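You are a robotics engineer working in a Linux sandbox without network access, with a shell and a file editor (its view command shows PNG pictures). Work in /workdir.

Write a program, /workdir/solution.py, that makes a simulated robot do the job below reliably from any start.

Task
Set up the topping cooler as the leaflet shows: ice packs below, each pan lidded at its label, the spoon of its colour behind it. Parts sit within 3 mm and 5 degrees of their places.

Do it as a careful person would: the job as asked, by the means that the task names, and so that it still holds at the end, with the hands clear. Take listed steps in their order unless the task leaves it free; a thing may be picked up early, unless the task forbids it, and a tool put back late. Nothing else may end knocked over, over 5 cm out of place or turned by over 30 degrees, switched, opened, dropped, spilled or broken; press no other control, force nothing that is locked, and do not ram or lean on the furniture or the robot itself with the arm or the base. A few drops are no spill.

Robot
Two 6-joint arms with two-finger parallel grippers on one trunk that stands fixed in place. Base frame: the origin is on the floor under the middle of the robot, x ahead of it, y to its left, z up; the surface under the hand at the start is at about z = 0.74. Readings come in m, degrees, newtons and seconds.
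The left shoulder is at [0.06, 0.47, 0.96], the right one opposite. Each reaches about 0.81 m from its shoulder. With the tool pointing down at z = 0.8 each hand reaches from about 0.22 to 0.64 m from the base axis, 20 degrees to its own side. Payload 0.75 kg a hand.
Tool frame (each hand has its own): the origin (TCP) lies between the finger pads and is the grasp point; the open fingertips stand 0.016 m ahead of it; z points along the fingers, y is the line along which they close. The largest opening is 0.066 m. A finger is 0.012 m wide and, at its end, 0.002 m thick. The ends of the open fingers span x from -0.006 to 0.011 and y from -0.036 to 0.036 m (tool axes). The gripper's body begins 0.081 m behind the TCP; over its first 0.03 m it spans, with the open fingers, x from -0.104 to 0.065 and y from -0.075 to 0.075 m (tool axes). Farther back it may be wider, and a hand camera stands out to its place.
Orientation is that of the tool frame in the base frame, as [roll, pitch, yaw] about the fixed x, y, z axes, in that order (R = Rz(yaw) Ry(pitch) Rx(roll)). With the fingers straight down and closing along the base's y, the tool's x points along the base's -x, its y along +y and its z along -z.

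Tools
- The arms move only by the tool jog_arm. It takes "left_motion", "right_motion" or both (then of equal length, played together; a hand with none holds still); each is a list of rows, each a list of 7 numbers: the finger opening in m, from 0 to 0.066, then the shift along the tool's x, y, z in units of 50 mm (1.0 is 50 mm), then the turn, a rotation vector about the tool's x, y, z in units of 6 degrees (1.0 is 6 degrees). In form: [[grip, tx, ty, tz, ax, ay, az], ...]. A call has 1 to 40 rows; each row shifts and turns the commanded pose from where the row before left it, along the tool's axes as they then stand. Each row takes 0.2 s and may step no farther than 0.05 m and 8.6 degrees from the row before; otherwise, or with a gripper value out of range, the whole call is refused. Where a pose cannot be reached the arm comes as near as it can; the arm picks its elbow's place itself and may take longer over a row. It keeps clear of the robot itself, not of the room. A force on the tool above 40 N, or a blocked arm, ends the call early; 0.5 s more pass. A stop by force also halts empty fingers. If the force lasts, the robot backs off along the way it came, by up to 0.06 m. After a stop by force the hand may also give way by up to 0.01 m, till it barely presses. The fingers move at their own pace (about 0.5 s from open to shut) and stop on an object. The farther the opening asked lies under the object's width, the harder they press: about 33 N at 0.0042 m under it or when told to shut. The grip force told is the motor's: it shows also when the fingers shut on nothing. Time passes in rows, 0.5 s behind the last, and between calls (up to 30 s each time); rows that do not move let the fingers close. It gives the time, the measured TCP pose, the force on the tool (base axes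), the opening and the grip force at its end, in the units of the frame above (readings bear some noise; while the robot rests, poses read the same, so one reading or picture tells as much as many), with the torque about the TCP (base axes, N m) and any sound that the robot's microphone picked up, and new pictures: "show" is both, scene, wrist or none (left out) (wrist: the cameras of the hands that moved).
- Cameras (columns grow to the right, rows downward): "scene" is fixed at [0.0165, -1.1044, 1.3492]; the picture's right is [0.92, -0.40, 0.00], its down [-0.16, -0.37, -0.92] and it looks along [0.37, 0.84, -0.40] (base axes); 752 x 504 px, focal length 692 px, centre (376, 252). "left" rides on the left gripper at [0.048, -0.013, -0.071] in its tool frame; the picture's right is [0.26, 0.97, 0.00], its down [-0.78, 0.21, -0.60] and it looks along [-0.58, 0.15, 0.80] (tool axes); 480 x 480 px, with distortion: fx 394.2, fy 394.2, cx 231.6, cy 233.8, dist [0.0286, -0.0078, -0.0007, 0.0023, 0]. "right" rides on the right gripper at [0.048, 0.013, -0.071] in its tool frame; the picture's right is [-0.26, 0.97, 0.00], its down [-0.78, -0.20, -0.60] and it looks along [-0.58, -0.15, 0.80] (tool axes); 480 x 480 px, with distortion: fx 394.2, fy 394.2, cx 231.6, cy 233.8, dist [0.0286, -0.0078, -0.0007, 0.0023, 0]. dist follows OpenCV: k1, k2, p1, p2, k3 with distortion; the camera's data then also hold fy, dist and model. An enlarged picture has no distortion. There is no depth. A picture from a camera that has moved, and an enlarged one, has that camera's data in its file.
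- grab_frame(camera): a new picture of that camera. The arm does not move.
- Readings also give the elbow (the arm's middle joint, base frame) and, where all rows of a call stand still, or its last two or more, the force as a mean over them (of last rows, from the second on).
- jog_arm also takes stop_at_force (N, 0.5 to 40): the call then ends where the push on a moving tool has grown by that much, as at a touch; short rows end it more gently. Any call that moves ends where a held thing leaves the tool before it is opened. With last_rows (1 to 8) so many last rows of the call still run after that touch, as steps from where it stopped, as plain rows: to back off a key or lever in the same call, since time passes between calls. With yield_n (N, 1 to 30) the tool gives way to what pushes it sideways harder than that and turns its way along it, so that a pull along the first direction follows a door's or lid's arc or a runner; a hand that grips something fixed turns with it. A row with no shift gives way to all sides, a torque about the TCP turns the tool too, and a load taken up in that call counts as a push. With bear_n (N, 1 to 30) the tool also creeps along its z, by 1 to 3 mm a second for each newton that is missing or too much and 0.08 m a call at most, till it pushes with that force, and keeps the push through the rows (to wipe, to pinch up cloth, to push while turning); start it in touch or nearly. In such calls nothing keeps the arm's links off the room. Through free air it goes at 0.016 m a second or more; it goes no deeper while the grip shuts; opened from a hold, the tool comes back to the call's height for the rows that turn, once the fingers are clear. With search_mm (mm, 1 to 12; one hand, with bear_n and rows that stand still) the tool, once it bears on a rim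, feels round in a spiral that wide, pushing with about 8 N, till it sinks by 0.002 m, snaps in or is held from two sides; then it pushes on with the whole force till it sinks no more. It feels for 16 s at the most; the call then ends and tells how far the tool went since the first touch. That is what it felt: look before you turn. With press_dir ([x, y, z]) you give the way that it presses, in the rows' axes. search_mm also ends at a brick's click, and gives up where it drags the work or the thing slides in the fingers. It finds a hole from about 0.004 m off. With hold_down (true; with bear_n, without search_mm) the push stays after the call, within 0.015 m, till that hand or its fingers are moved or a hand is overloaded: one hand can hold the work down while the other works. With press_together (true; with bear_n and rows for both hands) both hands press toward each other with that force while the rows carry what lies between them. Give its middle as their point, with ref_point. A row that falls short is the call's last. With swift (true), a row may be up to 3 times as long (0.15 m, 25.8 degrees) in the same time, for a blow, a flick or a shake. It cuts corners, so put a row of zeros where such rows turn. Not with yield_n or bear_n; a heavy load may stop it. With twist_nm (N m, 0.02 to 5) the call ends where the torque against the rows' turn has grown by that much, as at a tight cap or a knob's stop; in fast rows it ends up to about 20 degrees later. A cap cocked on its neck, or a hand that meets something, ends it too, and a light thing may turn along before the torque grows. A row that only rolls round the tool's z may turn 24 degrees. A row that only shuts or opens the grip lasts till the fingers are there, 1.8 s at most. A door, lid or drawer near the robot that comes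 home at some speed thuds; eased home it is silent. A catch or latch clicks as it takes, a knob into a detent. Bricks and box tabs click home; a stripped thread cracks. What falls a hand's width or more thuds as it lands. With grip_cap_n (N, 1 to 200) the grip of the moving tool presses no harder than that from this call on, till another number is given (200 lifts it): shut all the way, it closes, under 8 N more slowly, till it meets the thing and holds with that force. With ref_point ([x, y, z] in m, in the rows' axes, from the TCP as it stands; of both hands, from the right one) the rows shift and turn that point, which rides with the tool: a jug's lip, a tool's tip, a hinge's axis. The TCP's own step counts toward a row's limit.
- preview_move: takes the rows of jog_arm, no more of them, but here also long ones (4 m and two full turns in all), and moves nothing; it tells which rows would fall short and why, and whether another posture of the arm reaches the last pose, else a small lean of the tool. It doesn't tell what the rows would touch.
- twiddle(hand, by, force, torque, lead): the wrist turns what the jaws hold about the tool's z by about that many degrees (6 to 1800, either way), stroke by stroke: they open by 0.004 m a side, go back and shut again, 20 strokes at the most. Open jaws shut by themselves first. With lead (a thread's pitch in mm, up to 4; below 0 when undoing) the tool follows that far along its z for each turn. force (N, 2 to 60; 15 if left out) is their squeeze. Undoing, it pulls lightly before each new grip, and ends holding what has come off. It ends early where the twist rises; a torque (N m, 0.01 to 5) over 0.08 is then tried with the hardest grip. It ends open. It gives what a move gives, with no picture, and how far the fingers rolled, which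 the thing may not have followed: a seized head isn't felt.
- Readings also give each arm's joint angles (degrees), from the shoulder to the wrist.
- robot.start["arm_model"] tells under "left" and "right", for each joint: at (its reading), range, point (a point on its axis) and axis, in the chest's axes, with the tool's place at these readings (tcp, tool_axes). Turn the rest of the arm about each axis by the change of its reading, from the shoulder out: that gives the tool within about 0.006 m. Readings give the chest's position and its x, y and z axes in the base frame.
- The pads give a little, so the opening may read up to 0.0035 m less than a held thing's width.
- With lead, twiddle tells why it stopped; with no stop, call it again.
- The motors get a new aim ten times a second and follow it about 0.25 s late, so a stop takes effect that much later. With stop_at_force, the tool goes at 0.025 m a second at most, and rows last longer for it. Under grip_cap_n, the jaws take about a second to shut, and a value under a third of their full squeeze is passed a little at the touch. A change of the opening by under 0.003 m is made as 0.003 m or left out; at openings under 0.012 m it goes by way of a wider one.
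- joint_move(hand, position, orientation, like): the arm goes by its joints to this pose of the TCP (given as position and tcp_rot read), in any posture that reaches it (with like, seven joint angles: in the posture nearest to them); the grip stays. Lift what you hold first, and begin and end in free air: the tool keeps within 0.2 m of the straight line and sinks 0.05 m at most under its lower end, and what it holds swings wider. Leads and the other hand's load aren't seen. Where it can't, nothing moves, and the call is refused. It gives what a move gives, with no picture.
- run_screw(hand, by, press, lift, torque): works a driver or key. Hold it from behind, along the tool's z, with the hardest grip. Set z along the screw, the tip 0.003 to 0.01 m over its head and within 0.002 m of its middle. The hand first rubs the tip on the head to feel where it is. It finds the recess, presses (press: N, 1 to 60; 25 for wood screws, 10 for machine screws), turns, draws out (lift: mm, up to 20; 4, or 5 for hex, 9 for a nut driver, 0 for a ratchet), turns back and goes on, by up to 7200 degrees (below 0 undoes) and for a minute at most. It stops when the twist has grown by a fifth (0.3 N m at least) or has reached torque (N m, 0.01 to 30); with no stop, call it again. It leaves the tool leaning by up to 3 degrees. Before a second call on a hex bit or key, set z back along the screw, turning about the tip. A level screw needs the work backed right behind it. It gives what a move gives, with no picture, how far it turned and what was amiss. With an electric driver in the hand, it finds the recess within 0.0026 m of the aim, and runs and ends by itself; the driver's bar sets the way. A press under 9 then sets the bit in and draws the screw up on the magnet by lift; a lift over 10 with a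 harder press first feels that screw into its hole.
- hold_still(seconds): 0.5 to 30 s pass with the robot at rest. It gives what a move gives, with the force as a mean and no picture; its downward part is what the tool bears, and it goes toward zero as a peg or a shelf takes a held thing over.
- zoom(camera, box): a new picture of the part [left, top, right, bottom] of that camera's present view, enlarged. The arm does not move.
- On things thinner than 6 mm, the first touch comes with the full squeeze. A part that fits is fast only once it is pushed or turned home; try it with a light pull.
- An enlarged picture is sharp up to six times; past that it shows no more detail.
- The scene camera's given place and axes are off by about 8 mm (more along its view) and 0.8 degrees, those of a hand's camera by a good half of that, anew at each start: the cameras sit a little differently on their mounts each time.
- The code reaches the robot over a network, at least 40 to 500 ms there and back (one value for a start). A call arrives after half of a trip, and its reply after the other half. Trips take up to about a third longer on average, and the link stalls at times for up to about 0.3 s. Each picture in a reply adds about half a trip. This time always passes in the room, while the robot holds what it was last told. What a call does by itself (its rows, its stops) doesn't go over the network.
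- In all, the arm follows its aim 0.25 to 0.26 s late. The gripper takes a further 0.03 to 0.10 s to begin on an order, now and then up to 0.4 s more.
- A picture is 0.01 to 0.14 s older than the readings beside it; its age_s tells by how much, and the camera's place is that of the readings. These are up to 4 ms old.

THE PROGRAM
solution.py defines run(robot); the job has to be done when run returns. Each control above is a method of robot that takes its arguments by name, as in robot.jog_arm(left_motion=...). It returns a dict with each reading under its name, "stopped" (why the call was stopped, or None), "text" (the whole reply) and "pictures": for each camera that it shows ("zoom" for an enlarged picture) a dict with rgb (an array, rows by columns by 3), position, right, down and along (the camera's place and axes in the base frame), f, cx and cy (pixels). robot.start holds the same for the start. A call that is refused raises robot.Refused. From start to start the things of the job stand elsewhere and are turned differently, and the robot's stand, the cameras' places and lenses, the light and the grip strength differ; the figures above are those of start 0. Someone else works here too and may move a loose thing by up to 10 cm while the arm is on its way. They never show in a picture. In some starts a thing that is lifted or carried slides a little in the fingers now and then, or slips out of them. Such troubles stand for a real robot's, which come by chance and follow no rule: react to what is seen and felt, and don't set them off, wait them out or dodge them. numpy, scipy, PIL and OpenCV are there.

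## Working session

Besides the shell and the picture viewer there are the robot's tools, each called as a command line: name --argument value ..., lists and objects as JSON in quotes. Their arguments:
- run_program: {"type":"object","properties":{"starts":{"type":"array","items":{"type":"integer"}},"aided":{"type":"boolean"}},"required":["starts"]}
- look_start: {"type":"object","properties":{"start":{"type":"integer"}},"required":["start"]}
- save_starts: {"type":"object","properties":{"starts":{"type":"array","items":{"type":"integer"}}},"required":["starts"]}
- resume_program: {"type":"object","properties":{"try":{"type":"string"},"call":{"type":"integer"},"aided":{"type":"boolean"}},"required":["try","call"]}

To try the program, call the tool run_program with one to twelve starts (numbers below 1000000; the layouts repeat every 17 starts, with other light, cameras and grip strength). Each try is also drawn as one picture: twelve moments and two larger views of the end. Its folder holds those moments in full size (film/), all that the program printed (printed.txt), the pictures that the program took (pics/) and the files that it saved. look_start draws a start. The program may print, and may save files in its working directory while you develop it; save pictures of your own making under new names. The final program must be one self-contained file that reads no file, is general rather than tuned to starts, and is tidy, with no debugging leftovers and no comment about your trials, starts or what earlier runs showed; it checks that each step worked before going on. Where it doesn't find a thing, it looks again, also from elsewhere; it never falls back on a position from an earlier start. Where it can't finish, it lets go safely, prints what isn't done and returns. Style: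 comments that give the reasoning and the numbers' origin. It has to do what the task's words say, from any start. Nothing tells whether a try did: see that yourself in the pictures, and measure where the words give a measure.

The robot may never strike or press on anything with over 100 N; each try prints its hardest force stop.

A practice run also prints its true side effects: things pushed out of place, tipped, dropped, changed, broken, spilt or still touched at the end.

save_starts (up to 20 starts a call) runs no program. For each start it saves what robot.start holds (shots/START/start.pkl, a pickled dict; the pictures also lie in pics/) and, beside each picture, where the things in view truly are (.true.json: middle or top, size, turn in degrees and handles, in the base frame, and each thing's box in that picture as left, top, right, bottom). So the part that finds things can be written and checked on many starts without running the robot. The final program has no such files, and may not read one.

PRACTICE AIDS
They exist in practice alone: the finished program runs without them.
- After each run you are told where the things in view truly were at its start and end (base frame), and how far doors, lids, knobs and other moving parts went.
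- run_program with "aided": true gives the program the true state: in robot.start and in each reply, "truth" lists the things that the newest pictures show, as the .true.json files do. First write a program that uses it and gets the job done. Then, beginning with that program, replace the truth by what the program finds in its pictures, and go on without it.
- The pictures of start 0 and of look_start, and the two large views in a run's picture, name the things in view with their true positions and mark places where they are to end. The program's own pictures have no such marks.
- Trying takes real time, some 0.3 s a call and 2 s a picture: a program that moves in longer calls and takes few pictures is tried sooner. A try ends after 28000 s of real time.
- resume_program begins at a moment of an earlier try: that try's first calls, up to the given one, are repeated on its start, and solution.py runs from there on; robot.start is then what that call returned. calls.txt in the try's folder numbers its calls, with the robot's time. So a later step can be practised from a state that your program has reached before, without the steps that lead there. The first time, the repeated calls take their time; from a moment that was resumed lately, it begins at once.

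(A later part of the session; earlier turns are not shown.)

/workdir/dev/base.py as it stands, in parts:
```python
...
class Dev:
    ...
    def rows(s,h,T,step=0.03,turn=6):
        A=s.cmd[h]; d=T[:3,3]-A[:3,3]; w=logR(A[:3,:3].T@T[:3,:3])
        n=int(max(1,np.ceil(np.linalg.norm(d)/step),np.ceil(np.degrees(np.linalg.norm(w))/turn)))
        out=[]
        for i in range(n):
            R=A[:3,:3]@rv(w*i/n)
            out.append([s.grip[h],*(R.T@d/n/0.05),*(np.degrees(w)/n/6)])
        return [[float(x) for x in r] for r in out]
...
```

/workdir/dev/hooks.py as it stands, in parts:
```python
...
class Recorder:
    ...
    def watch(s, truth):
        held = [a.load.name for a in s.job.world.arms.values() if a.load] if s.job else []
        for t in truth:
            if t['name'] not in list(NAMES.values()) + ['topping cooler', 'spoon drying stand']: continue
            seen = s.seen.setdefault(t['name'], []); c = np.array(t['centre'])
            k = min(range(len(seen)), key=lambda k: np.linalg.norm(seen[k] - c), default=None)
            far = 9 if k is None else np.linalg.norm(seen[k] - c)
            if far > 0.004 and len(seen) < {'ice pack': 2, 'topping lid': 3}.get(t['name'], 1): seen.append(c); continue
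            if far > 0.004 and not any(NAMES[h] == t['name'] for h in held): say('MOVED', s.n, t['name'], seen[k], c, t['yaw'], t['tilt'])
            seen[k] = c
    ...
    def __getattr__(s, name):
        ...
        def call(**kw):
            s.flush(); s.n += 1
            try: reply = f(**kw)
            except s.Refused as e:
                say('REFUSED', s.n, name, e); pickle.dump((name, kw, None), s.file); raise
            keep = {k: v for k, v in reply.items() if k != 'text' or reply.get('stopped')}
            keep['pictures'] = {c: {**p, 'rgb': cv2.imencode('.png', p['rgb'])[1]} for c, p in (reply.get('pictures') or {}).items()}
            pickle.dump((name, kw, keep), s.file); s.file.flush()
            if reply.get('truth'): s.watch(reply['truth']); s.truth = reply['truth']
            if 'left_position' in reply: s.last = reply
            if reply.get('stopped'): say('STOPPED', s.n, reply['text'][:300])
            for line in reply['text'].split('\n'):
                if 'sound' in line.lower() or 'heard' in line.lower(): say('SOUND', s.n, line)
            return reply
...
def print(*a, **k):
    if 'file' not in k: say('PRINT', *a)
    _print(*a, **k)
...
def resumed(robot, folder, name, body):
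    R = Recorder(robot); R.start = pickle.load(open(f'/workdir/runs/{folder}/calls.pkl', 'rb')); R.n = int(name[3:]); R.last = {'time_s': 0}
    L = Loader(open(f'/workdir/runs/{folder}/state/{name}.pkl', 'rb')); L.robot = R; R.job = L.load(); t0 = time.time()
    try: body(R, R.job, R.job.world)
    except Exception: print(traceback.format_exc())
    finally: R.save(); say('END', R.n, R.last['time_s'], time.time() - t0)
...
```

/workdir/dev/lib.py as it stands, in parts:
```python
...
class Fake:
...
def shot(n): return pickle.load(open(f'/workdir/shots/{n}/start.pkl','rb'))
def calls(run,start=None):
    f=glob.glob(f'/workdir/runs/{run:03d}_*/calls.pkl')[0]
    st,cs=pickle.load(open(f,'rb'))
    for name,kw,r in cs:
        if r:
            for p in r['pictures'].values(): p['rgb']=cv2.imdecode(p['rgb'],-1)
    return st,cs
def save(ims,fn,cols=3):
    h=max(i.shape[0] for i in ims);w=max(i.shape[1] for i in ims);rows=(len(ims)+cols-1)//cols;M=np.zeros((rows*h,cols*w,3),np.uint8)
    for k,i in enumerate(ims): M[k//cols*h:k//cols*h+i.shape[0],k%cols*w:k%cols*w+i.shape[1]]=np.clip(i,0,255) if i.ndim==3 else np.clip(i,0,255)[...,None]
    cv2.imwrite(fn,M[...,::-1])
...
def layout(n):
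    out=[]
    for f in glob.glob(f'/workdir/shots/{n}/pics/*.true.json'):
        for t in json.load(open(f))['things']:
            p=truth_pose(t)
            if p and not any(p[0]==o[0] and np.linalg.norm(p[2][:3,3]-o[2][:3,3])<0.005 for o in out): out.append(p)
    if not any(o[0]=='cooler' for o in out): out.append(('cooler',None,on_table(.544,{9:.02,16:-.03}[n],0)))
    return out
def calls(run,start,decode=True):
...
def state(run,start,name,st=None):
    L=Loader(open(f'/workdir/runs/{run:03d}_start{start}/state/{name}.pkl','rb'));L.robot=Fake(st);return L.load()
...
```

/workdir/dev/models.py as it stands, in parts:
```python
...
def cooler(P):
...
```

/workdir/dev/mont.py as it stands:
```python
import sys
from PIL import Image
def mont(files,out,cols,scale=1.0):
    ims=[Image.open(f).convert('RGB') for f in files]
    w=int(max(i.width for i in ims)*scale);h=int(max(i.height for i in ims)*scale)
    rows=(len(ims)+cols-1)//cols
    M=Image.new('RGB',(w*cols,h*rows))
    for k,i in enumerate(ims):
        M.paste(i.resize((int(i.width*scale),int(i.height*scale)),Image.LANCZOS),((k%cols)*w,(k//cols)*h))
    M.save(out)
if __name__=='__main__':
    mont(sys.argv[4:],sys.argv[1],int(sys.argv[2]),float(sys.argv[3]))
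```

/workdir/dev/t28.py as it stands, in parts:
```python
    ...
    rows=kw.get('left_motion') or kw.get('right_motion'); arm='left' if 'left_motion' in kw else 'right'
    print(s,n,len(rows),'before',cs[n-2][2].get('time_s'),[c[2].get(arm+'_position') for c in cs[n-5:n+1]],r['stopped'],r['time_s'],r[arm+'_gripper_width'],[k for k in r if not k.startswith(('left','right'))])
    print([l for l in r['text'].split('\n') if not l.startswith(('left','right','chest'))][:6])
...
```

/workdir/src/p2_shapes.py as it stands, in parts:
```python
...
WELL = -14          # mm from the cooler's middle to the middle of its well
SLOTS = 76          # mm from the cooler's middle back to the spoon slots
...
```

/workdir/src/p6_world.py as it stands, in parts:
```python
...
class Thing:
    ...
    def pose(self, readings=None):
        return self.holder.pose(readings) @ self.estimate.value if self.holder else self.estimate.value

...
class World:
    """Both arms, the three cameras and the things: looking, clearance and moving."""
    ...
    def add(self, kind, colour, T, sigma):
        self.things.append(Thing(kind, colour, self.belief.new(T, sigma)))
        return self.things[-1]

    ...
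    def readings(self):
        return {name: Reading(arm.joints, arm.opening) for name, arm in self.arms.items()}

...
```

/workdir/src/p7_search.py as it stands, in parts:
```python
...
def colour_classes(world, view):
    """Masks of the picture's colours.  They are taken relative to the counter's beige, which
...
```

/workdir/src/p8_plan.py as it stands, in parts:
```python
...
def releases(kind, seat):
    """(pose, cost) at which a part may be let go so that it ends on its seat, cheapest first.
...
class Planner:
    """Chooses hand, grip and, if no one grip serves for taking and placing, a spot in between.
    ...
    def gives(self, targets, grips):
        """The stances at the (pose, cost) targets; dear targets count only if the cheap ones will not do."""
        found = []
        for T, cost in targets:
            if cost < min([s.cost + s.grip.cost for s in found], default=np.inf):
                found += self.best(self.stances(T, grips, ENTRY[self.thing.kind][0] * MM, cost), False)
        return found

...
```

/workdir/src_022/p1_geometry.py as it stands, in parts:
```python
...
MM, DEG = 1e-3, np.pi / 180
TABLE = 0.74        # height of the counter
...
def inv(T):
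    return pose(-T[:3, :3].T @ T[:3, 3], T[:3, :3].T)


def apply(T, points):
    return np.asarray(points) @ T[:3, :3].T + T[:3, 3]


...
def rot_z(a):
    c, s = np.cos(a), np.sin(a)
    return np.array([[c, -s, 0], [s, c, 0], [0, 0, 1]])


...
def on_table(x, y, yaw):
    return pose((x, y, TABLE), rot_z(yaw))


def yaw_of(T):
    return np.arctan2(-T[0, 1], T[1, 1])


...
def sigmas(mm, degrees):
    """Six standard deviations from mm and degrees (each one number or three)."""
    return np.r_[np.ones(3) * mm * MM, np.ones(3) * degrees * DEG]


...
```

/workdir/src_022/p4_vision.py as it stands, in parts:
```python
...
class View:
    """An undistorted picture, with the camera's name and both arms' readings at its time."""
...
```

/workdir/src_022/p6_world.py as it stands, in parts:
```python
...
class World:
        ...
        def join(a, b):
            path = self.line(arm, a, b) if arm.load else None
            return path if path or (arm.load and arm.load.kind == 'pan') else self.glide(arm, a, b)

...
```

```bash
cd /workdir && for s in 0 1 2 3 4 7; do echo "== $s"; grep -E "off seat.*spoon|^leg.*spoon|^LEG dragged" /tmp/l$s.txt | sed -E 's/array//; s/  +/ /g; s/ at \[[^]]*\] c=[0-9.]+ tilt=[0-9F]+ q=\[[^]]*\]//; s/\[\(.*//' | cut -c1-150; done
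```

```text
== 0
LEG dragged 71 [0.511 0.086 0.742] 2.2211864053078503 
LEG dragged 92 [0.508 0.085 0.742] 3.2168591722493787 
LEG dragged 113 [0.507 0.084 0.742] 3.454331211771004 
LEG dragged 136 [0.506 0.083 0.742] 3.884655423115669 
leg call 782 t=1252 brown spoon left g=0.0 -> seat [0.587 0.007 0.758] c=4.1 tilt=57F q=[-54 64 37 58 57 98] (0s)
 off seat brown spoon True 2.3 2.1 [ 1.7 -1.5 -0. ] TRUE (([ 2.1, -1.1, 0. ]), -87.0, 2)
leg call 853 t=1342 blue spoon left g=0.0 -> seat [0.582 0.086 0.758] c=0.8 tilt=38F q=[-45 49 55 35 55 116] (0s)
 off seat blue spoon True 1.8 2.7 [ 1.7 0.3 -0. ] TRUE (([2.2, 1. , 0. ]), -87.0, 3)
leg call 902 t=1408 red spoon left g=0.0 -> seat [0.576 0.165 0.758] c=1.2 tilt=18 q=[-34 45 56 12 66 -42] (0s)
 off seat red spoon True 1.9 2.5 [ 1.8 0.4 -0.1] TRUE (([2.3, 1.1, 0. ]), -87.0, 2)
== 1
leg call 734 t=1093 brown spoon left g=0.0 -> spot [0.35 0.265 0.745] c=1.1 tilt=21 q=[ -54 45 82 13 70 -150] (1s)
leg call 767 t=1154 brown spoon right g=0.0 -> seat [ 0.62 -0.098 0.757] c=2.8 tilt=48 q=[ 43 48 60 -48 42 69] (0s)
 off seat brown spoon True 2.1 1.9 [ 2. -0.2 -0.1] TRUE (([ 2.1, -1. , 0. ]), -90.0, 2)
leg call 807 t=1217 blue spoon left g=0.0 -> spot [0.3 0.265 0.745] c=1.1 tilt=20 q=[ -59 41 91 11 66 -155] (1s)
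leg call 834 t=1268 blue spoon right g=0.0 -> seat [ 0.619 -0.019 0.757] c=7.6 tilt=58 q=[ 49 60 43 -58 46 76] (0s)
 off seat blue spoon True 2.0 3.3 [ 2. -0.2 -0.2] TRUE (([ 2.1, -1. , 0. ]), -88.0, 3)
leg call 888 t=1341 red spoon left g=0.0 -> seat [0.618 0.06 0.757] c=2.6 tilt=58F q=[-47 55 56 65 44 93] (0s)
 off seat red spoon True 1.8 2.2 [ 1.7 0.6 -0.2] TRUE (([2.1, 0. , 0. ]), -90.0, 2)
== 2
LEG dragged 70 [0.53 0.078 0.741] -2.45715937784037 
LEG dragged 92 [0.528 0.079 0.741] -3.17956162399192 
LEG dragged 114 [0.527 0.08 0.741] -3.579120870880405 
LEG dragged 135 [0.527 0.08 0.741] -3.605124174629439 
leg call 564 t=832 brown spoon left g=0.0 -> seat [ 0.597 -0.004 0.757] c=7.3 tilt=55 q=[-51 59 43 53 46 -72] (0s)
 off seat brown spoon True 2.1 3.4 [ 1.9 -0.8 -0.1] TRUE (([ 1.3, -1.1, 0. ]), -95.0, 3)
leg call 605 t=883 blue spoon left g=0.0 -> seat [0.602 0.075 0.757] c=1.5 tilt=57F q=[-46 47 69 69 37 89] (0s)
 off seat blue spoon True 1.9 2.1 [ 1.8 -0.3 -0.2] TRUE (([ 2.2, -1. , 0. ]), -93.0, 2)
leg call 645 t=933 red spoon left g=0.0 -> seat [0.607 0.154 0.757] c=1.6 tilt=27 q=[-34 46 56 16 55 -37] (0s)
 off seat red spoon True 2.0 1.8 [2. 0.4 0. ] TRUE (([2.1, 0.1, 0. ]), -93.0, 2)
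== 3
LEG dragged 71 [0.569 0.066 0.741] 1.9030619848347772 
LEG dragged 94 [0.562 0.056 0.741] 3.8163613094524678 
LEG dragged 116 [0.561 0.056 0.741] 4.010480573315463 
LEG dragged 138 [0.561 0.054 0.741] 4.274112679369395 
leg call 701 t=1064 brown spoon left g=0.0 -> spot [ 0.3 -0.185 0.745] c=1.1 tilt=21 q=[-63 50 73 -14 39 36] (1s)
leg call 722 t=1108 brown spoon right g=0.0 -> seat [ 0.643 -0.019 0.757] c=11.1 tilt=58 q=[ 46 62 39 -52 39 65] (0s)
 off seat brown spoon False 3.3 5.6 [ 2.4 -1.9 -1.2] TRUE (([ 2.5, -2.9, 0. ]), -84.0, 4)
== 4
leg call 571 t=868 brown spoon left g=0.0 -> seat [0.619 0.039 0.757] c=2.5 tilt=57F q=[-48 58 47 59 47 101] (0s)
 off seat brown spoon True 1.9 2.0 [ 1.9 0.2 -0.2] TRUE (([2.1, 0. , 0. ]), -90.0, 2)
leg call 627 t=950 blue spoon left g=0.0 -> seat [0.619 0.118 0.757] c=1.1 tilt=48F q=[-41 45 66 49 39 108] (0s)
 off seat blue spoon True 2.0 2.1 [ 1.7 1. -0.1] TRUE (([2.1, 1. , 0. ]), -89.0, 2)
leg call 664 t=1008 red spoon left g=0.0 -> seat [0.619 0.197 0.757] c=1.5 tilt=27 q=[-30 43 61 16 53 -37] (0s)
 off seat red spoon True 2.3 2.2 [ 2.1 -0.8 -0.2] TRUE (([ 2.1, -1. , 0. ]), -90.0, 2)
== 7
LEG dragged 100 [ 0.559 -0.033 0.743] 0.633001128354615 
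LEG dragged 121 [ 0.56 -0.029 0.741] 0.04933022721382089 
LEG dragged 146 [ 0.558 -0.03 0.741] -0.23291935282158638 
LEG dragged 167 [ 0.557 -0.03 0.741] -0.17589429721727498 
leg call 821 t=1189 brown spoon left g=0.0 -> spot [ 0.382 -0.176 0.745] c=1.1 tilt=21 q=[-65 52 68 4 39 -8] (1s)
leg call 848 t=1236 brown spoon right g=0.0 -> seat [ 0.633 -0.109 0.758] c=2.8 tilt=48 q=[ 41 49 58 -47 43 68] (0s)
 off seat brown spoon True 2.5 2.2 [ 2.3 -0.9 0. ] TRUE (([ 2.5, -0.7, 0. ]), -91.0, 3)
leg call 904 t=1316 blue spoon left g=0.0 -> spot [0.433 0.176 0.745] c=1.1 tilt=20 q=[ -59 53 67 18 72 -126] (1s)
leg call 931 t=1365 blue spoon right g=0.0 -> seat [ 0.633 -0.03 0.758] c=4.0 tilt=58F q=[ 48 64 38 -58 48 -102] (0s)
 off seat blue spoon True 2.6 2.7 [ 2.1 -1.4 -0.2] TRUE (([ 2.1, -0.7, 0. ]), -91.0, 3)
leg call 993 t=1446 red spoon left g=0.0 -> seat [0.634 0.05 0.757] c=2.2 tilt=57F q=[-47 59 46 57 46 104] (0s)
 off seat red spoon True 2.0 2.8 [ 2. -0.4 -0.1] TRUE (([1.7, 0.3, 0. ]), -90.0, 3)
```

```bash
cd /workdir && cat > dev/moves.py <<'E'
"""jumps of things that are not near a hand; usage: moves.py run [run...]"""
import sys,glob,pickle,numpy as np
from scipy.optimize import linear_sum_assignment
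N={'ice pack':2,'topping lid':3}
def load(d):
    f=open(d+'/calls.pkl','rb');st=pickle.load(f);cs=[]
    if isinstance(st,tuple): return st
    while True:
        try:
            c=pickle.load(f)
            if c[2]: c[2]['pictures']={}
            cs.append(c)
        except Exception: break
    return st,cs
for run in sys.argv[1:]:
  for d in sorted(glob.glob(f'/workdir/runs/{int(run):03d}_start*')):
    try: st,cs=load(d)
    except Exception as e: continue
    seen={};shut={};last=st;out=[]
    for n,(name,kw,r) in enumerate([(None,None,st)]+cs):
        if not r: continue
        if 'left_position' in r:
            last=r
        for a in ('left','right'):
            if name=='jog_arm' and a+'_motion' in kw and kw[a+'_motion'][0][0]<0.001: shut.setdefault(a,[]).append((n,np.array(last[a+'_position'])))
        tr=r.get('truth') or []
        for nm in {t['name'] for t in tr}:
            ts=[t for t in tr if t['name']==nm];S=seen.setdefault(nm,[])
            C=np.array([[np.linalg.norm(np.subtract(t['centre'],s[0])) for s in S]+[0.02]*max(N.get(nm,1)-len(S),0) for t in ts])
            for i,k in zip(*linear_sum_assignment(C)):
                c=np.array(ts[i]['centre'])
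                if k>=len(S): S.append((c,n));continue
                if C[i,k]>0.006 and not any(m>=S[k][1]-1 and min(np.linalg.norm(p-c),np.linalg.norm(p-S[k][0]))<0.13 for a in shut for m,p in shut[a]):
                    out.append(f"   {S[k][1]}->{n} {nm} {S[k][0]} {c} hands {last['left_position']} {last['right_position']}")
                S[k]=(c,n)
    print(d[14:],len(cs),'truth' if seen else 'no truth');print('\n'.join(out[:6])) if out else None
E
python3 dev/moves.py 12 13 14 15 16 17 18 19 20 21 22 23 2>&1 | cut -c1-170
```

```text
012_start0 49 truth
013_start0 417 truth
014_start0 109 truth
015_start0 79 truth
016_start0 156 truth
017_start0 366 truth
017_start5 366 truth
019_start0 395 truth
   126->127 brown topping spoon [ 0.62  -0.009  0.821] [ 0.622 -0.019  0.819] hands [0.5907, -0.0218, 0.8756] [0.2997, -0.4398, 1.1513]
   315->316 brown topping spoon [ 0.619 -0.011  0.844] [0.622 0.    0.819] hands [0.309, 0.4401, 1.1502] [0.6033, -0.0085, 0.9011]
020_start0 49 truth
021_start0 475 truth
022_start1 308 truth
022_start2 220 truth
   123->124 ice pack [0.528 0.013 0.768] [0.53  0.012 0.762] hands [0.5304, 0.0105, 0.7884] [0.3034, -0.4416, 1.1453]
022_start3 139 truth
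   122->123 ice pack [0.579 0.01  0.778] [0.58  0.013 0.762] hands [0.5768, 0.0573, 0.7909] [0.3002, -0.4411, 1.1497]
023_start0 934 truth
   207->208 pan frame [0.727 0.374 0.746] [0.746 0.449 0.746] hands [0.7181, 0.3358, 0.8193] [0.2996, -0.4398, 1.1507]
023_start1 927 truth
023_start2 671 truth
023_start3 829 truth
023_start4 689 truth
023_start7 1049 truth
   273->274 ice pack [0.542 0.024 0.768] [0.542 0.023 0.762] hands [0.5423, 0.0217, 0.7838] [0.2927, -0.4483, 1.1468]
   519->520 strawberry pan [0.544 0.041 0.814] [0.544 0.041 0.806] hands [0.5304, 0.0368, 0.8404] [0.294, -0.4471, 1.148]
```

```bash
cd /workdir && grep -B36 -A9 "MOVED 520" /tmp/l7.txt | grep -vE "^ +(move|picture)" | cut -c1-150; grep -B3 -A16 "PRINT the frame has" /tmp/l2.txt | grep -vE "^ +(move|picture)" | cut -c1-200
```

```text
    see red pan True l118:0.76 s124:0.30 l118:0.76 s124:0.30 l110:0.83 s126:0.15 [-0.5 -0.6  0.5 -0.6  0.3  0.1]
      settle 495 [3.  2.2 1.6] [ 0.1 -1.   1.5  0.5 -1.   0. ]
      settle 499 [4.4 4.2 5.1 1.9 1.1] [ 0.1 -1.4  1.5  0.7 -0.9 -0.2]
    see cooler True s389:0.61 l24:0.75 s388:0.60 l24:0.75 [-0. -0. -0.  0. -0. -0.]
    see blue pan True l58:0.35 [ 0.2 -0.3  0.1  0.  -0.  -0.1]
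    see red pan True l116:0.75 s123:0.30 l117:0.75 s123:0.32 l117:0.75 s123:0.32 [-0.1 -0.1  0.  -0.   0.   0. ]
      settle 501 [1.] [ 0.1 -1.4  1.5  0.7 -0.9 -0.2]
      settle 502 [6.7 1.3] [ 0.1 -1.3  1.4  0.6 -1.  -0.1]
      settle 503 [6.7 1.3] [ 0.1 -1.3  1.4  0.7 -1.1 -0.3]
      settle 504 [5.8 1.3] [ 0.1 -1.3  1.4  0.7 -1.2 -0.3]
      settle 505 [1.3 0.8] [ 0.1 -1.3  1.4  0.7 -1.1 -0.2]
    see cooler True s466:0.58 l42:0.51 s466:0.58 l41:0.53 [-0.1 -0.  -0.  -0.   0.   0. ]
    see frame True l27:0.91 [ 0.4 -0.1  0.   0.  -0.  -0. ]
    see blue pan True l54:0.40 [ 0.1  0.1 -0.1 -0.1  0.   0. ]
    see red pan True l116:0.74 s81:0.28 l119:0.74 s81:0.29 l110:0.81 s81:0.14 [ 0.3  0.  -0.2  0.  -0.2 -0. ]
      settle 507 [2.2] [ 0.1 -1.3  1.4  0.7 -1.1 -0.2]
      settle 510 [2.2 1.6 1.6 0.4] [ 0.1 -1.2  1.3  0.8 -1.2 -0.3]
    see cooler True s466:0.58 l42:0.49 s466:0.58 l42:0.49 [-0.  0. -0.  0. -0.  0.]
    see frame True l28:0.90 [ 0.1 -0.   0.  -0.   0.  -0. ]
    see blue pan True l53:0.68 [-0.   0.1 -0.   0.   0.   0.1]
    see red pan True l116:0.74 s81:0.26 l118:0.74 s80:0.27 l118:0.75 s80:0.34 [ 0.1  0.  -0.1  0.  -0.1 -0. ]
      settle 512 [1.8] [ 0.1 -1.2  1.3  0.8 -1.2 -0.3]
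      settle 517 [1.8 3.  1.5 2.3 1.1 1.1] [ 0.1 -1.3  1.3  0.8 -1.3 -0.4]
    see cooler True s465:0.58 l42:0.54 s465:0.58 l45:0.53 [ 0. -0.  0.  0. -0.  0.]
    see frame True l26:0.90 [ 0.   0.1 -0.  -0.  -0.  -0. ]
    see blue pan True l59:0.78 [ 0.   0.1 -0.   0.   0.   0.1]
    see red pan True l117:0.73 s80:0.26 l118:0.73 s78:0.27 l110:0.80 s81:0.13 [ 0.1  0.  -0.1  0.  -0.  -0. ]
      settle 519 [2.7] [ 0.1 -1.3  1.3  0.8 -1.3 -0.4]
MOVED 520 strawberry pan [0.544 0.041 0.814] [0.544 0.041 0.806] 89.0 0
    see cooler True s469:0.59 l149:0.67 s470:0.59 l149:0.67 [-0.  -0.   0.1  0.  -0.  -0. ]
    see frame True l55:0.90 [-0.1  0.1  0.  -0.   0.   0. ]
    see blue pan True l140:0.75 [ 0.3  0.  -0.   0.   0.   0. ]
    see red pan True l116:0.86 s119:0.73 [0.7 1.1 0.6 0.1 0.2 0.1]
  off seat red pan False 2.6 0.2 [ 0.6 -2.4  0.6] TRUE (array([ 0.6, -2.2,  0. ]), 89.0, 0)
LEG call 524 t=774 red pan left g=0.0 at [0.544 0.047 0.778] c=1.3 tilt=30F q=[ -49   53   53 -153  -56  -60] -> seat [0.543 0.049 0.777] c=1.0 tilt=3
left_gripper_width: 0.0
left_finger_force: 19.7
left_joint angles: [28.7, 20.0, 0.0, 139.3, 90.0, 33.0,
PRINT the frame has slipped out of the fingers; trying again
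  LOCATE frame False [0.344 0.205 0.767] []
```

```bash
cd /workdir && ls runs/023_start7/ov | awk -F. '$1>=480 && $1<=525' | tr '\n' ' '; python3 dev/mont.py /tmp/m.png 3 0.8 runs/023_start7/ov/04{89,91,92}.jpg runs/023_start7/ov/05{18,19,24}.jpg 2>&1 | tail -1; grep -B50 "MOVED 520" /tmp/l7.txt | head -16 | cut -c1-200
```

```text
0485.jpg 0489.jpg 0492.jpg 0493.jpg 0500.jpg 0501.jpg 0506.jpg 0507.jpg 0511.jpg 0512.jpg 0518.jpg 0519.jpg 0523.jpg 0524.jpg FileNotFoundError: [Errno 2] No such file or directory: 'runs/023_start7/ov/0491.jpg'
    see red pan True l131:0.74 [ 1.2 -0.3 -0.1 -0.  -0.   0.1]
      settle 478 [1.6 0.8] [ 0.1 -0.5  1.   0.  -0.3  0.4]
      settle 482 [6.7 1.9 2.2 1.7 2.7] [ 0.1 -0.2  0.6 -0.1 -0.1  0.2]
      settle 484 [5.1 1.9 1. ] [ 0.  -0.3  0.7  0.  -0.2  0.2]
   picture 485 left
    see red pan True l141:0.76 [-1.2  0.1  0.6  0.   0.  -0.1]
      settle 486 [1.8 0.6] [ 0.  -0.3  0.7 -0.  -0.2  0.2]
   picture 489 left
    see red pan True l118:0.75 [-0.1 -1.   0.   0.  -0.   0.1]
leg call 489 t=732 red pan left g=0.0 at [ 0.296 -0.001  0.764] c=0.0 tilt=30F q=[-51  47  68 -31  73 -70] -> seat [0.543 0.049 0.777] c=0.5 tilt=30F q=[-49  53  54  27  55 119] (0s)
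      move 491 left 53 [-49.  49.  50.  25.  61. 123.] [ 0.1 -0.8  0.8  0.9 -0.8 -0.3]
   picture 492 left
   picture 493 scene
    see cooler True s357:0.61 l25:0.77 s356:0.61 l25:0.77 [-0.1 -0.1  0.1  0.  -0.  -0. ]
    see red pan True l118:0.76 s124:0.30 l118:0.76 s124:0.30 l110:0.83 s126:0.15 [-0.5 -0.6  0.5 -0.6  0.3  0.1]
      settle 495 [3.  2.2 1.6] [ 0.1 -1.   1.5  0.5 -1.   0. ]
```

```bash
cd /workdir && python3 dev/mont.py /tmp/m.png 3 0.8 runs/023_start7/ov/04{89,92,93}.jpg runs/023_start7/ov/05{18,19,24}.jpg 2>&1 | tail -1; python3 - <<'E'
exec(open('/workdir/dev/lib.py').read())
st,cs=calls(23,7,False)
for n in (485,489,492,500,506,518,523):
    r=cs[n-1][2]; last=[c[2] for c in cs[:n] if c[2] and 'left_position' in c[2]][-1]
    print(n,last['left_position'],last['left_tcp_rot'],last['left_gripper_width'],[(t['centre'],t['yaw'],t['tilt']) for t in r['truth'] if 'strawb' in t['name']])
E
```

```text
485 [0.306, -0.0028, 0.7909] [-178.6, -29.5, -151.2] 0.0659 [([0.297, -0.003, 0.77], -61.0, 0)]
489 [0.3026, -0.0019, 0.8193] [-179.1, -29.4, -151.0] 0.0575 [([0.295, -0.004, 0.798], -61.0, 0)]
492 [0.5271, 0.036, 0.8813] [179.4, -30.1, -1.5] 0.0575 [([0.54, 0.041, 0.856], 89.0, 1)]
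500 [0.5291, 0.0373, 0.8729] [178.7, -30.6, -1.2] 0.0575 [([0.542, 0.042, 0.848], 89.0, 1)]
506 [0.5293, 0.0364, 0.8382] [177.8, -31.0, -0.9] 0.0575 [([0.543, 0.041, 0.813], 89.0, 1)]
518 [0.5298, 0.0363, 0.8393] [178.1, -31.2, -1.0] 0.0575 [([0.544, 0.041, 0.814], 89.0, 1)]
523 [0.5307, 0.0356, 0.9028] [177.8, -31.7, -1.2] 0.0659 [([0.544, 0.041, 0.806], 89.0, 0)]
```

View /tmp/m.png

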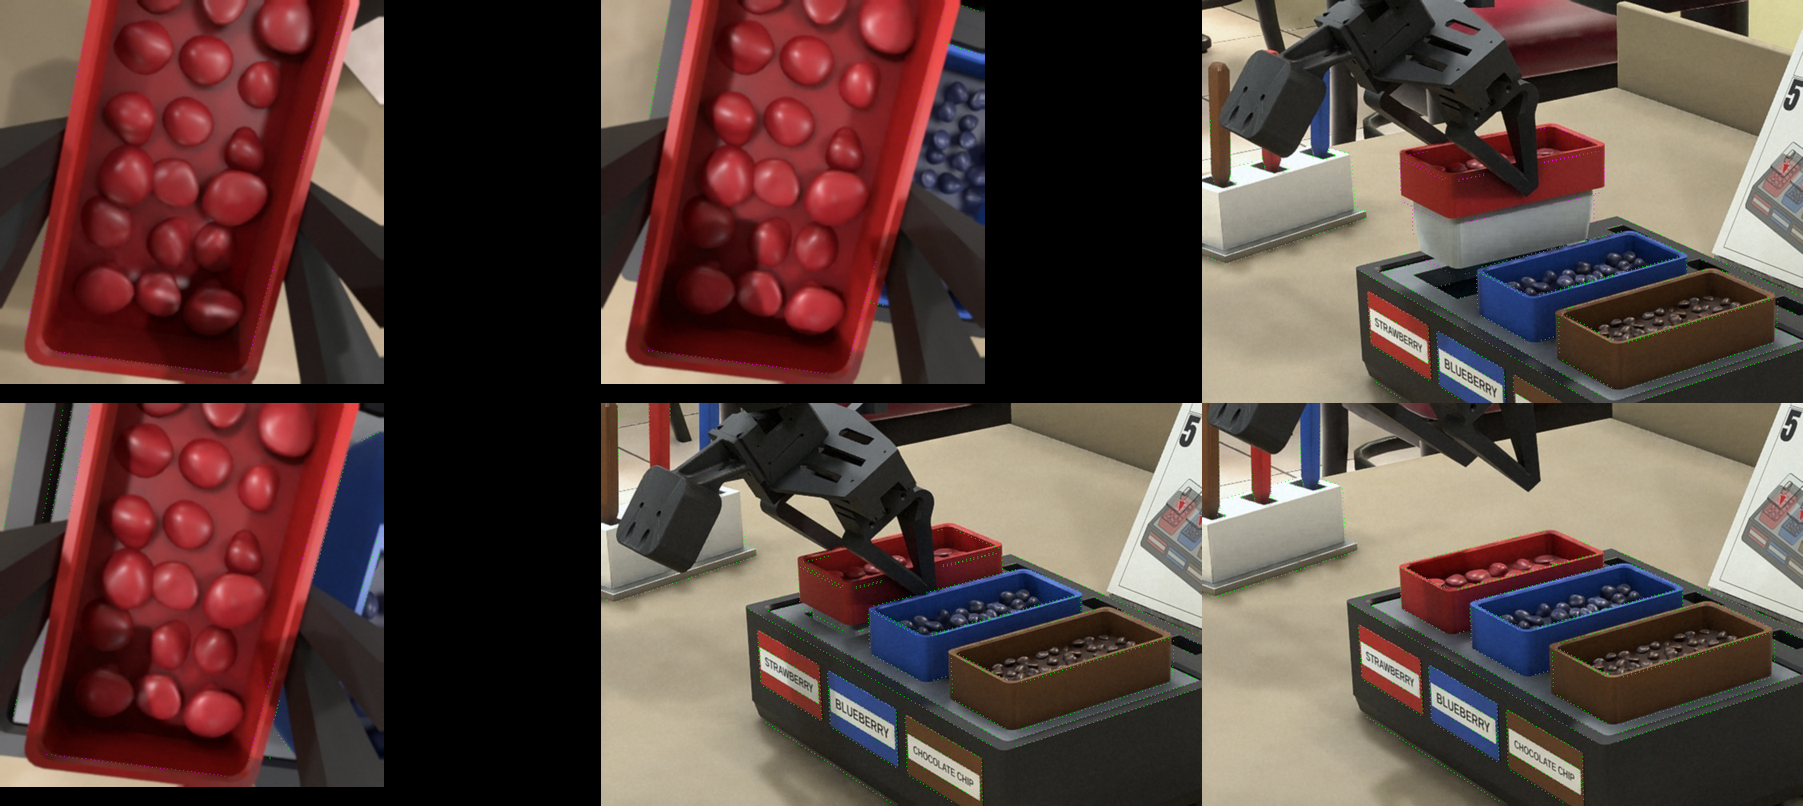

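```bash
cd /workdir && cat > dev/t29.py <<'E'
"""held part: estimate - truth, relative to the cooler; and the arm offsets through a run"""
exec(open('/workdir/dev/lib.py').read())
NAMES = {'ice pack': 'ice pack', 'frame': 'pan frame', 'red pan': 'strawberry pan', 'blue pan': 'blueberry pan', 'brown pan': 'chocolate chip pan', 'lid': 'topping lid', 'red spoon': 'red topping spoon', 'blue spoon': 'blue topping spoon', 'brown spoon': 'brown topping spoon'}
run=int(sys.argv[1])
for s in map(int,sys.argv[2:]):
    st,cs=calls(run,s,False);print('start',s)
    names=sorted(os.path.basename(f)[:-4] for f in glob.glob(f'/workdir/runs/{run:03d}_start{s}/state/pic*.pkl'))
    ct=None;rows={}
    for a,b in zip(names,names[1:]):
        n=int(a[3:]);r=cs[n-1][2]
        for t in r.get('truth') or []:
            if t['name']=='topping cooler': ct=t
        if cs[n-1][1].get('camera')!='scene' or ct is None: continue
        job=state(run,s,a,st);W=job.world
        for arm in W.arms.values():
            if arm.load:
                th=arm.load;p=apply(th.pose(),th.shape.middle)-apply(job.cooler.pose(),(0,0,.036))
                ts=[np.array(t['centre'])-ct['centre'] for t in r['truth'] if t['name']==NAMES[th.name]]
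                if not ts: continue
                e=min((p-t for t in ts),key=np.linalg.norm)
                key=(len(job.steps),th.name,arm.name,round(arm.joints[5]/DEG/60))
                rows.setdefault(key,[]).append((n,e/MM,arm.offset.value/DEG,arm.sway.value/DEG))
    for k,v in rows.items(): print(' ',v[0][0],k[1][:10].ljust(10),k[2][0],'first',v[0][1].round(1),'last',v[-1][1].round(1),v[-1][2].round(2))
E
python3 dev/t29.py 23 7 0 3
```

```text
start 7
  221 ice pack   r first [ 1.6 -0.3 -1.4] last [ 1.5 -0.2 -1.7] [-0.04 -0.39  0.29  2.05 -1.98  0.13]
  261 ice pack   l first [-1.6 -0.8 -1.2] last [-0.1 -0.8 -1. ] [ 0.86 -0.23  0.22 -0.31  1.38 -0.23]
  317 frame      l first [-0.2 -1.1 -0.3] last [ 0.2 -0.5  0. ] [ 0.87 -0.22  0.22 -0.35  1.39 -0.24]
  373 brown pan  r first [ 1.4 -1.1  0.3] last [ 1.3  1.2 -1.4] [-0.01 -0.37  0.29  2.07 -1.98  0.14]
  415 blue pan   r first [ 1.2  0.3 -0.1] last [-0.2  0.5  0.4] [-0.03 -0.37  0.28  2.13 -2.    0.1 ]
  493 red pan    l first [-0.2 -0.1 -4.4] last [-0.3  0.7 -4. ] [ 0.87 -0.23  0.22 -0.33  1.39 -0.23]
  550 red pan    l first [-1.1 -0.5 -0. ] last [-0.  -0.9  0.2] [ 0.88 -0.23  0.21 -0.35  1.39 -0.23]
  629 lid        r first [ 1.5 -0.7  8.8] last [ 0.7 -0.5 -1.3] [-0.05 -0.36  0.25  2.16 -1.98  0.06]
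  700 lid        r first [ 1.  -0.5 -0.6] last [ 0.6 -0.3 -1.2] [-0.05 -0.36  0.24  2.16 -1.97  0.08]
  764 lid        l first [-1.3 -1.1 -2.2] last [-0.6 -0.  -1.6] [ 0.88 -0.22  0.21 -0.34  1.41 -0.25]
  852 brown spoo r first [ 1.8  1.3 -0.1] last [ 2.6  1.6 -0.6] [-0.04 -0.36  0.25  2.15 -1.98  0.09]
  935 blue spoon r first [-1.  -0.  -2.4] last [-0.7  0.1 -0. ] [-0.03 -0.35  0.23  2.14 -1.97  0.07]
  996 red spoon  l first [-1.  -0.1 -0.6] last [-0.4  0.5 -0. ] [ 0.88 -0.22  0.2  -0.34  1.41 -0.24]
start 0
  152 ice pack   l first [ 0.9  0.6 -1.1] last [ 2.1 -0.8  0.3] [ 1.83 -0.5  -0.   -2.27  2.09 -2.81]
  184 ice pack   l first [-0.8 -2.7  5.1] last [-1.1 -2.4 -0. ] [ 1.83 -0.51 -0.01 -2.27  2.1  -2.81]
  260 frame      l first [-0.6 -0.9 -1.1] last [-0.2 -0.9  0.7] [ 1.83 -0.43 -0.04 -2.3   2.11 -2.88]
  297 brown pan  r first [-0.3 -0.1  0.1] last [ 1.4  1.5 -0.5] [-0.24 -0.24 -0.16  3.09 -2.56 -1.68]
  393 brown pan  l first [-0.4 -1.5 -0.6] last [ 1.4 -1.1  0.5] [ 1.81 -0.45 -0.01 -2.32  2.08 -2.83]
  463 blue pan   l first [-1.  -1.4  0.3] last [ 0.2 -0.5 -0.3] [ 1.82 -0.46  0.   -2.32  2.07 -2.83]
  521 red pan    l first [-2.3 -1.1  0.5] last [-1.9 -1.2 -0.3] [ 1.83 -0.46  0.01 -2.32  2.07 -2.83]
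  556 lid        r first [-0.2 -0.1  2.6] last [ 1.  -0.3 -0.9] [-0.26 -0.22 -0.17  3.11 -2.55 -1.79]
  672 lid        l first [-0.9 -1.3 -1.1] last [-0.8 -0.8 -0.8] [ 1.83 -0.45  0.01 -2.33  2.06 -2.82]
  745 lid        l first [-1.5 -0.9  4.9] last [-1.7 -0.3  0. ] [ 1.83 -0.45  0.01 -2.34  2.06 -2.81]
  785 brown spoo l first [ 1.3  2.3 -0.8] last [1.  0.9 0.5] [ 1.82 -0.43 -0.03 -2.33  2.06 -2.82]
  856 blue spoon l first [-1.4  1.  -3.2] last [-0.4  1.2  0.1] [ 1.82 -0.44 -0.03 -2.34  2.05 -2.84]
  905 red spoon  l first [-1.8  1.3  0.5] last [-2.3  0.3  1.2] [ 1.82 -0.44 -0.02 -2.34  2.04 -2.84]
start 3
  154 ice pack   l first [-0.3 -1.2 -0.4] last [-1.1 -0.9  0.3] [ 0.05 -0.06 -0.26 -1.61 -1.95  3.61]
  195 ice pack   l first [ 0.4  1.3 -1.1] last [ 1.1  1.3 -1. ] [ 0.04 -0.05 -0.25 -1.61 -1.95  3.6 ]
  231 frame      l first [ 0.8  0.9 -0.6] last [ 0.2  0.7 -0.7] [ 0.04 -0.04 -0.25 -1.62 -1.95  3.59]
  264 brown pan  r first [-1.4  0.5  1.4] last [-0.7 -0.1 -0.4] [-0.98 -0.15  0.04  0.9   0.63  0.67]
  343 blue pan   l first [-0.4  0.   0. ] last [0.7 0.3 0.2] [ 0.03 -0.04 -0.24 -1.62 -1.96  3.59]
  403 red pan    l first [0.2 0.5 0.4] last [ 0.8  0.  -0.2] [ 0.04 -0.04 -0.24 -1.61 -1.97  3.58]
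  439 lid        r first [-0.6  0.1 -1.4] last [-0.5  0.4 -1.1] [-0.99 -0.13  0.04  0.92  0.63  0.66]
  504 lid        l first [-1.  -0.  -1.5] last [-0.7 -0.5 -1.7] [ 0.04 -0.04 -0.24 -1.62 -1.98  3.58]
  576 lid        l first [-0.4  0.3 -0.5] last [ 0.2  0.1 -0.8] [ 0.04 -0.05 -0.23 -1.63 -1.99  3.61]
  726 brown spoo r first [-0.6 -0.9  0.2] last [-0.6 -0.7 -0.2] [-0.98 -0.12  0.04  0.91  0.62  0.69]
```

```bash
cd /workdir && cat dev/t18.py | head -30; cat > dev/t30.py <<'E'
exec(open('/workdir/dev/lib.py').read())
W=World(Fake(shot(0)));W.ceiling=TABLE
def seat(x,y,z,yaw=0): return pose(np.array([x,y,z])*MM,rot_z(yaw*DEG))
cooler=W.add('cooler',None,np.eye(4),sigmas(1,1));steps=[]
for kind,x,z in (('pan',WELL,36),('lid',WELL,90),('spoon',SLOTS,16)):
    for y in (-79,0,79): steps.append((W.add(kind,None,np.eye(4),sigmas(1,1)),seat(x,y,z)))
def awk(place):
    out=[]
    for spoon,s in steps[-3:]:
        P=Planner(W,spoon,[]);P.obstacles=[(t.shape,inv(place@T)) for t,T in [(cooler,np.eye(4)),*steps] if t is not spoon]
        g=P.gives(releases('spoon',place@s),P.grips);out.append(min([a.cost+a.grip.cost for a in g],default=50))
    return max(out)
cs={}
for n in range(17):
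    T=[T for k,c,T in layout(n) if k=='cooler'][0];cs.setdefault((*T[:2,3].round(3).tolist(),round(yaw_of(T)/DEG)),[]).append(n)
t0=time.time()
for (x,y,yaw),ns in cs.items():
    print(x,y,yaw,ns,'now %.1f'%awk(on_table(x,y,yaw*DEG)))
    for dx in (0.02,0.04): print('   dx',dx,[round(awk(on_table(x-dx,y,(yaw+a)*DEG)),1) for a in (-16,-8,0,8,16)])
print(time.time()-t0)
E
python3 dev/t30.py | sed 's/np.float64//g' | tail -32
```

```text
from lib import *
import lib
lib.log=lambda *a:0
def world(s):
    W=World(Fake(shot(s)));W.ceiling=TABLE;L=layout(s)
    if not any(k=='stand' for k,_,_ in L):
        T=[T for k,c,T in L if (k,c)==('spoon','red')][0];y=np.arctan2(T[1,0],T[0,0]);L.append(('stand',None,on_table(T[0,3],T[1,3],y)@pose((0.0017,0,0))))
    for k,c,T in L: W.add(k,c,T,sigmas(1,1))
    c=[t for t in W.things if t.kind=='cooler'][0];W.add('leaflet',None,on_table(c.pose()[0,3]+.275,c.pose()[1,3]-.1,0),sigmas(1,1))
    for a in W.arms.values(): a.joints=a.ik(pose((0.30,0.44*a.side,1.17),lean(0,10*DEG)),1)
    return W,c
def desc(s):
    T=s.arm.fk(s.joints);return f"c={s.cost:.1f} tilt={np.arccos(-T[2,2])/DEG:.0f}{'F' if T[2,0]>0 else ''} q={(s.joints/DEG).round().astype(int)}"
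if __name__=='__main__':
  for s in map(int,sys.argv[1:]):
    W,c=world(s);C=c.pose();P=lambda x,y,z,yaw=0:C@pose(np.array([x,y,z])*MM,rot_z(yaw*DEG))
    get=lambda k,col=None:[t for t in W.things if t.kind==k and t.colour==col]
    Y=dict(red=79,blue=0,brown=-79)
    ice=sorted(get('ice pack'),key=lambda t:t.pose()[0,3]);lids=sorted(get('lid'),key=lambda t:t.pose()[0,3])
    jobs=[(ice[0],P(-14,-58,12,90)),(ice[1],P(-14,58,12,90)),(get('frame')[0],P(-14,0,58,90))]+[(get('pan',k)[0],P(-14,y,36)) for k,y in Y.items()]+[(t,P(-14,y,90)) for t,y in zip(lids,Y.values())]+[(get('spoon',k)[0],P(76,Y[k],16)) for k in('brown','red','blue')]
    J=Job.__new__(Job);J.world=W;J.cooler=c;J.steps=[(t,inv(C)@T) for t,T in jobs];t0=time.time();w0=J.awkwardness(np.zeros(3))
    def drag(world,thing,stance,shift): print('== drag',shift,stance.arm.name,desc(stance));thing.estimate.value=shifted(thing.pose(),shift)
    lib.drag=drag;J.draw_near();jobs=[(t,c.pose()@T) for t,T in J.steps]
    print('== layout',s,C[:2,3],round(w0,1),round(J.awkwardness(np.zeros(3)),1),f'{time.time()-t0:.0f}s')
    for t,T in jobs:
        tg=releases(t.kind,T)
        out=[]
        for n in range(4):
            t0=time.time()
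            try:
0.544 0.07 0 [0, 2, 8, 13] now 11.0
   dx 0.02 [(2.9), (4.2), (4.6), (4.2), (4.3)]
   dx 0.04 [(1.9), (3.5), (3.6), (3.5), (3.5)]
0.544 -0.03 0 [1, 10, 14, 16] now 4.2
   dx 0.02 [(8.0), (4.1), (3.1), (2.2), (2.3)]
   dx 0.04 [(4.2), (2.6), (1.9), (1.6), (1.6)]
0.594 0.07 0 [3] now 50.0
   dx 0.02 [(12.6), 50, 50, 50, 50]
   dx 0.04 [(4.3), 50, 50, 50, 50]
0.544 0.12 0 [4, 5, 12, 15] now 3.6
   dx 0.02 [(1.5), (1.5), (2.2), (3.9), (9.6)]
   dx 0.04 [(1.5), (1.5), (1.6), (2.4), (4.4)]
0.544 0.02 0 [6, 9, 11] now 6.0
   dx 0.02 [(2.3), (3.1), (3.8), (5.0), (5.0)]
   dx 0.04 [(1.6), (1.9), (2.5), (3.8), (3.8)]
0.594 -0.03 0 [7] now 50.0
   dx 0.02 [50, 50, 50, (9.4), (10.8)]
   dx 0.04 [50, (11.1), (5.0), (4.0), (4.7)]
11.528125286102295
```

```bash
cd /workdir && cat > dev/t31.py <<'E'
exec(open('/workdir/dev/lib.py').read())
def view_at(run,s,n,st,cs):
    job=state(run,s,f'pic{n:04d}',st);W=job.world;name,kw,r=cs[n-1];p=dict(next(iter(r['pictures'].values())));p['rgb']=cv2.imdecode(p['rgb'],-1)
    return job,View(p,kw['camera'],W.readings())
COL=dict(bare=(190,170,130),pale=(255,255,255),dark=(40,40,40),cyan=(0,255,255),blue=(0,0,255),red=(255,0,0),brown=(130,70,0))
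def classes(W,v):
    im=np.full(v.image.shape,(0,160,0),np.uint8)
    for k,m in colour_classes(W,v).items(): im[m]=COL[k]
    return im
if __name__=='__main__':
    st,cs=calls(23,3,False);ims=[]
    for n in (779,781,790):
        job,v=view_at(23,3,n,st,cs);ims+=[v.image,classes(job.world,v)]
    job,v=view_at(23,3,769,st,cs);ims+=[v.image[:480,136:616],classes(job.world,v)[:480,136:616]]
    save(ims,'/tmp/m.png',4)
E
python3 dev/t31.py
```

```text
(no output)
```

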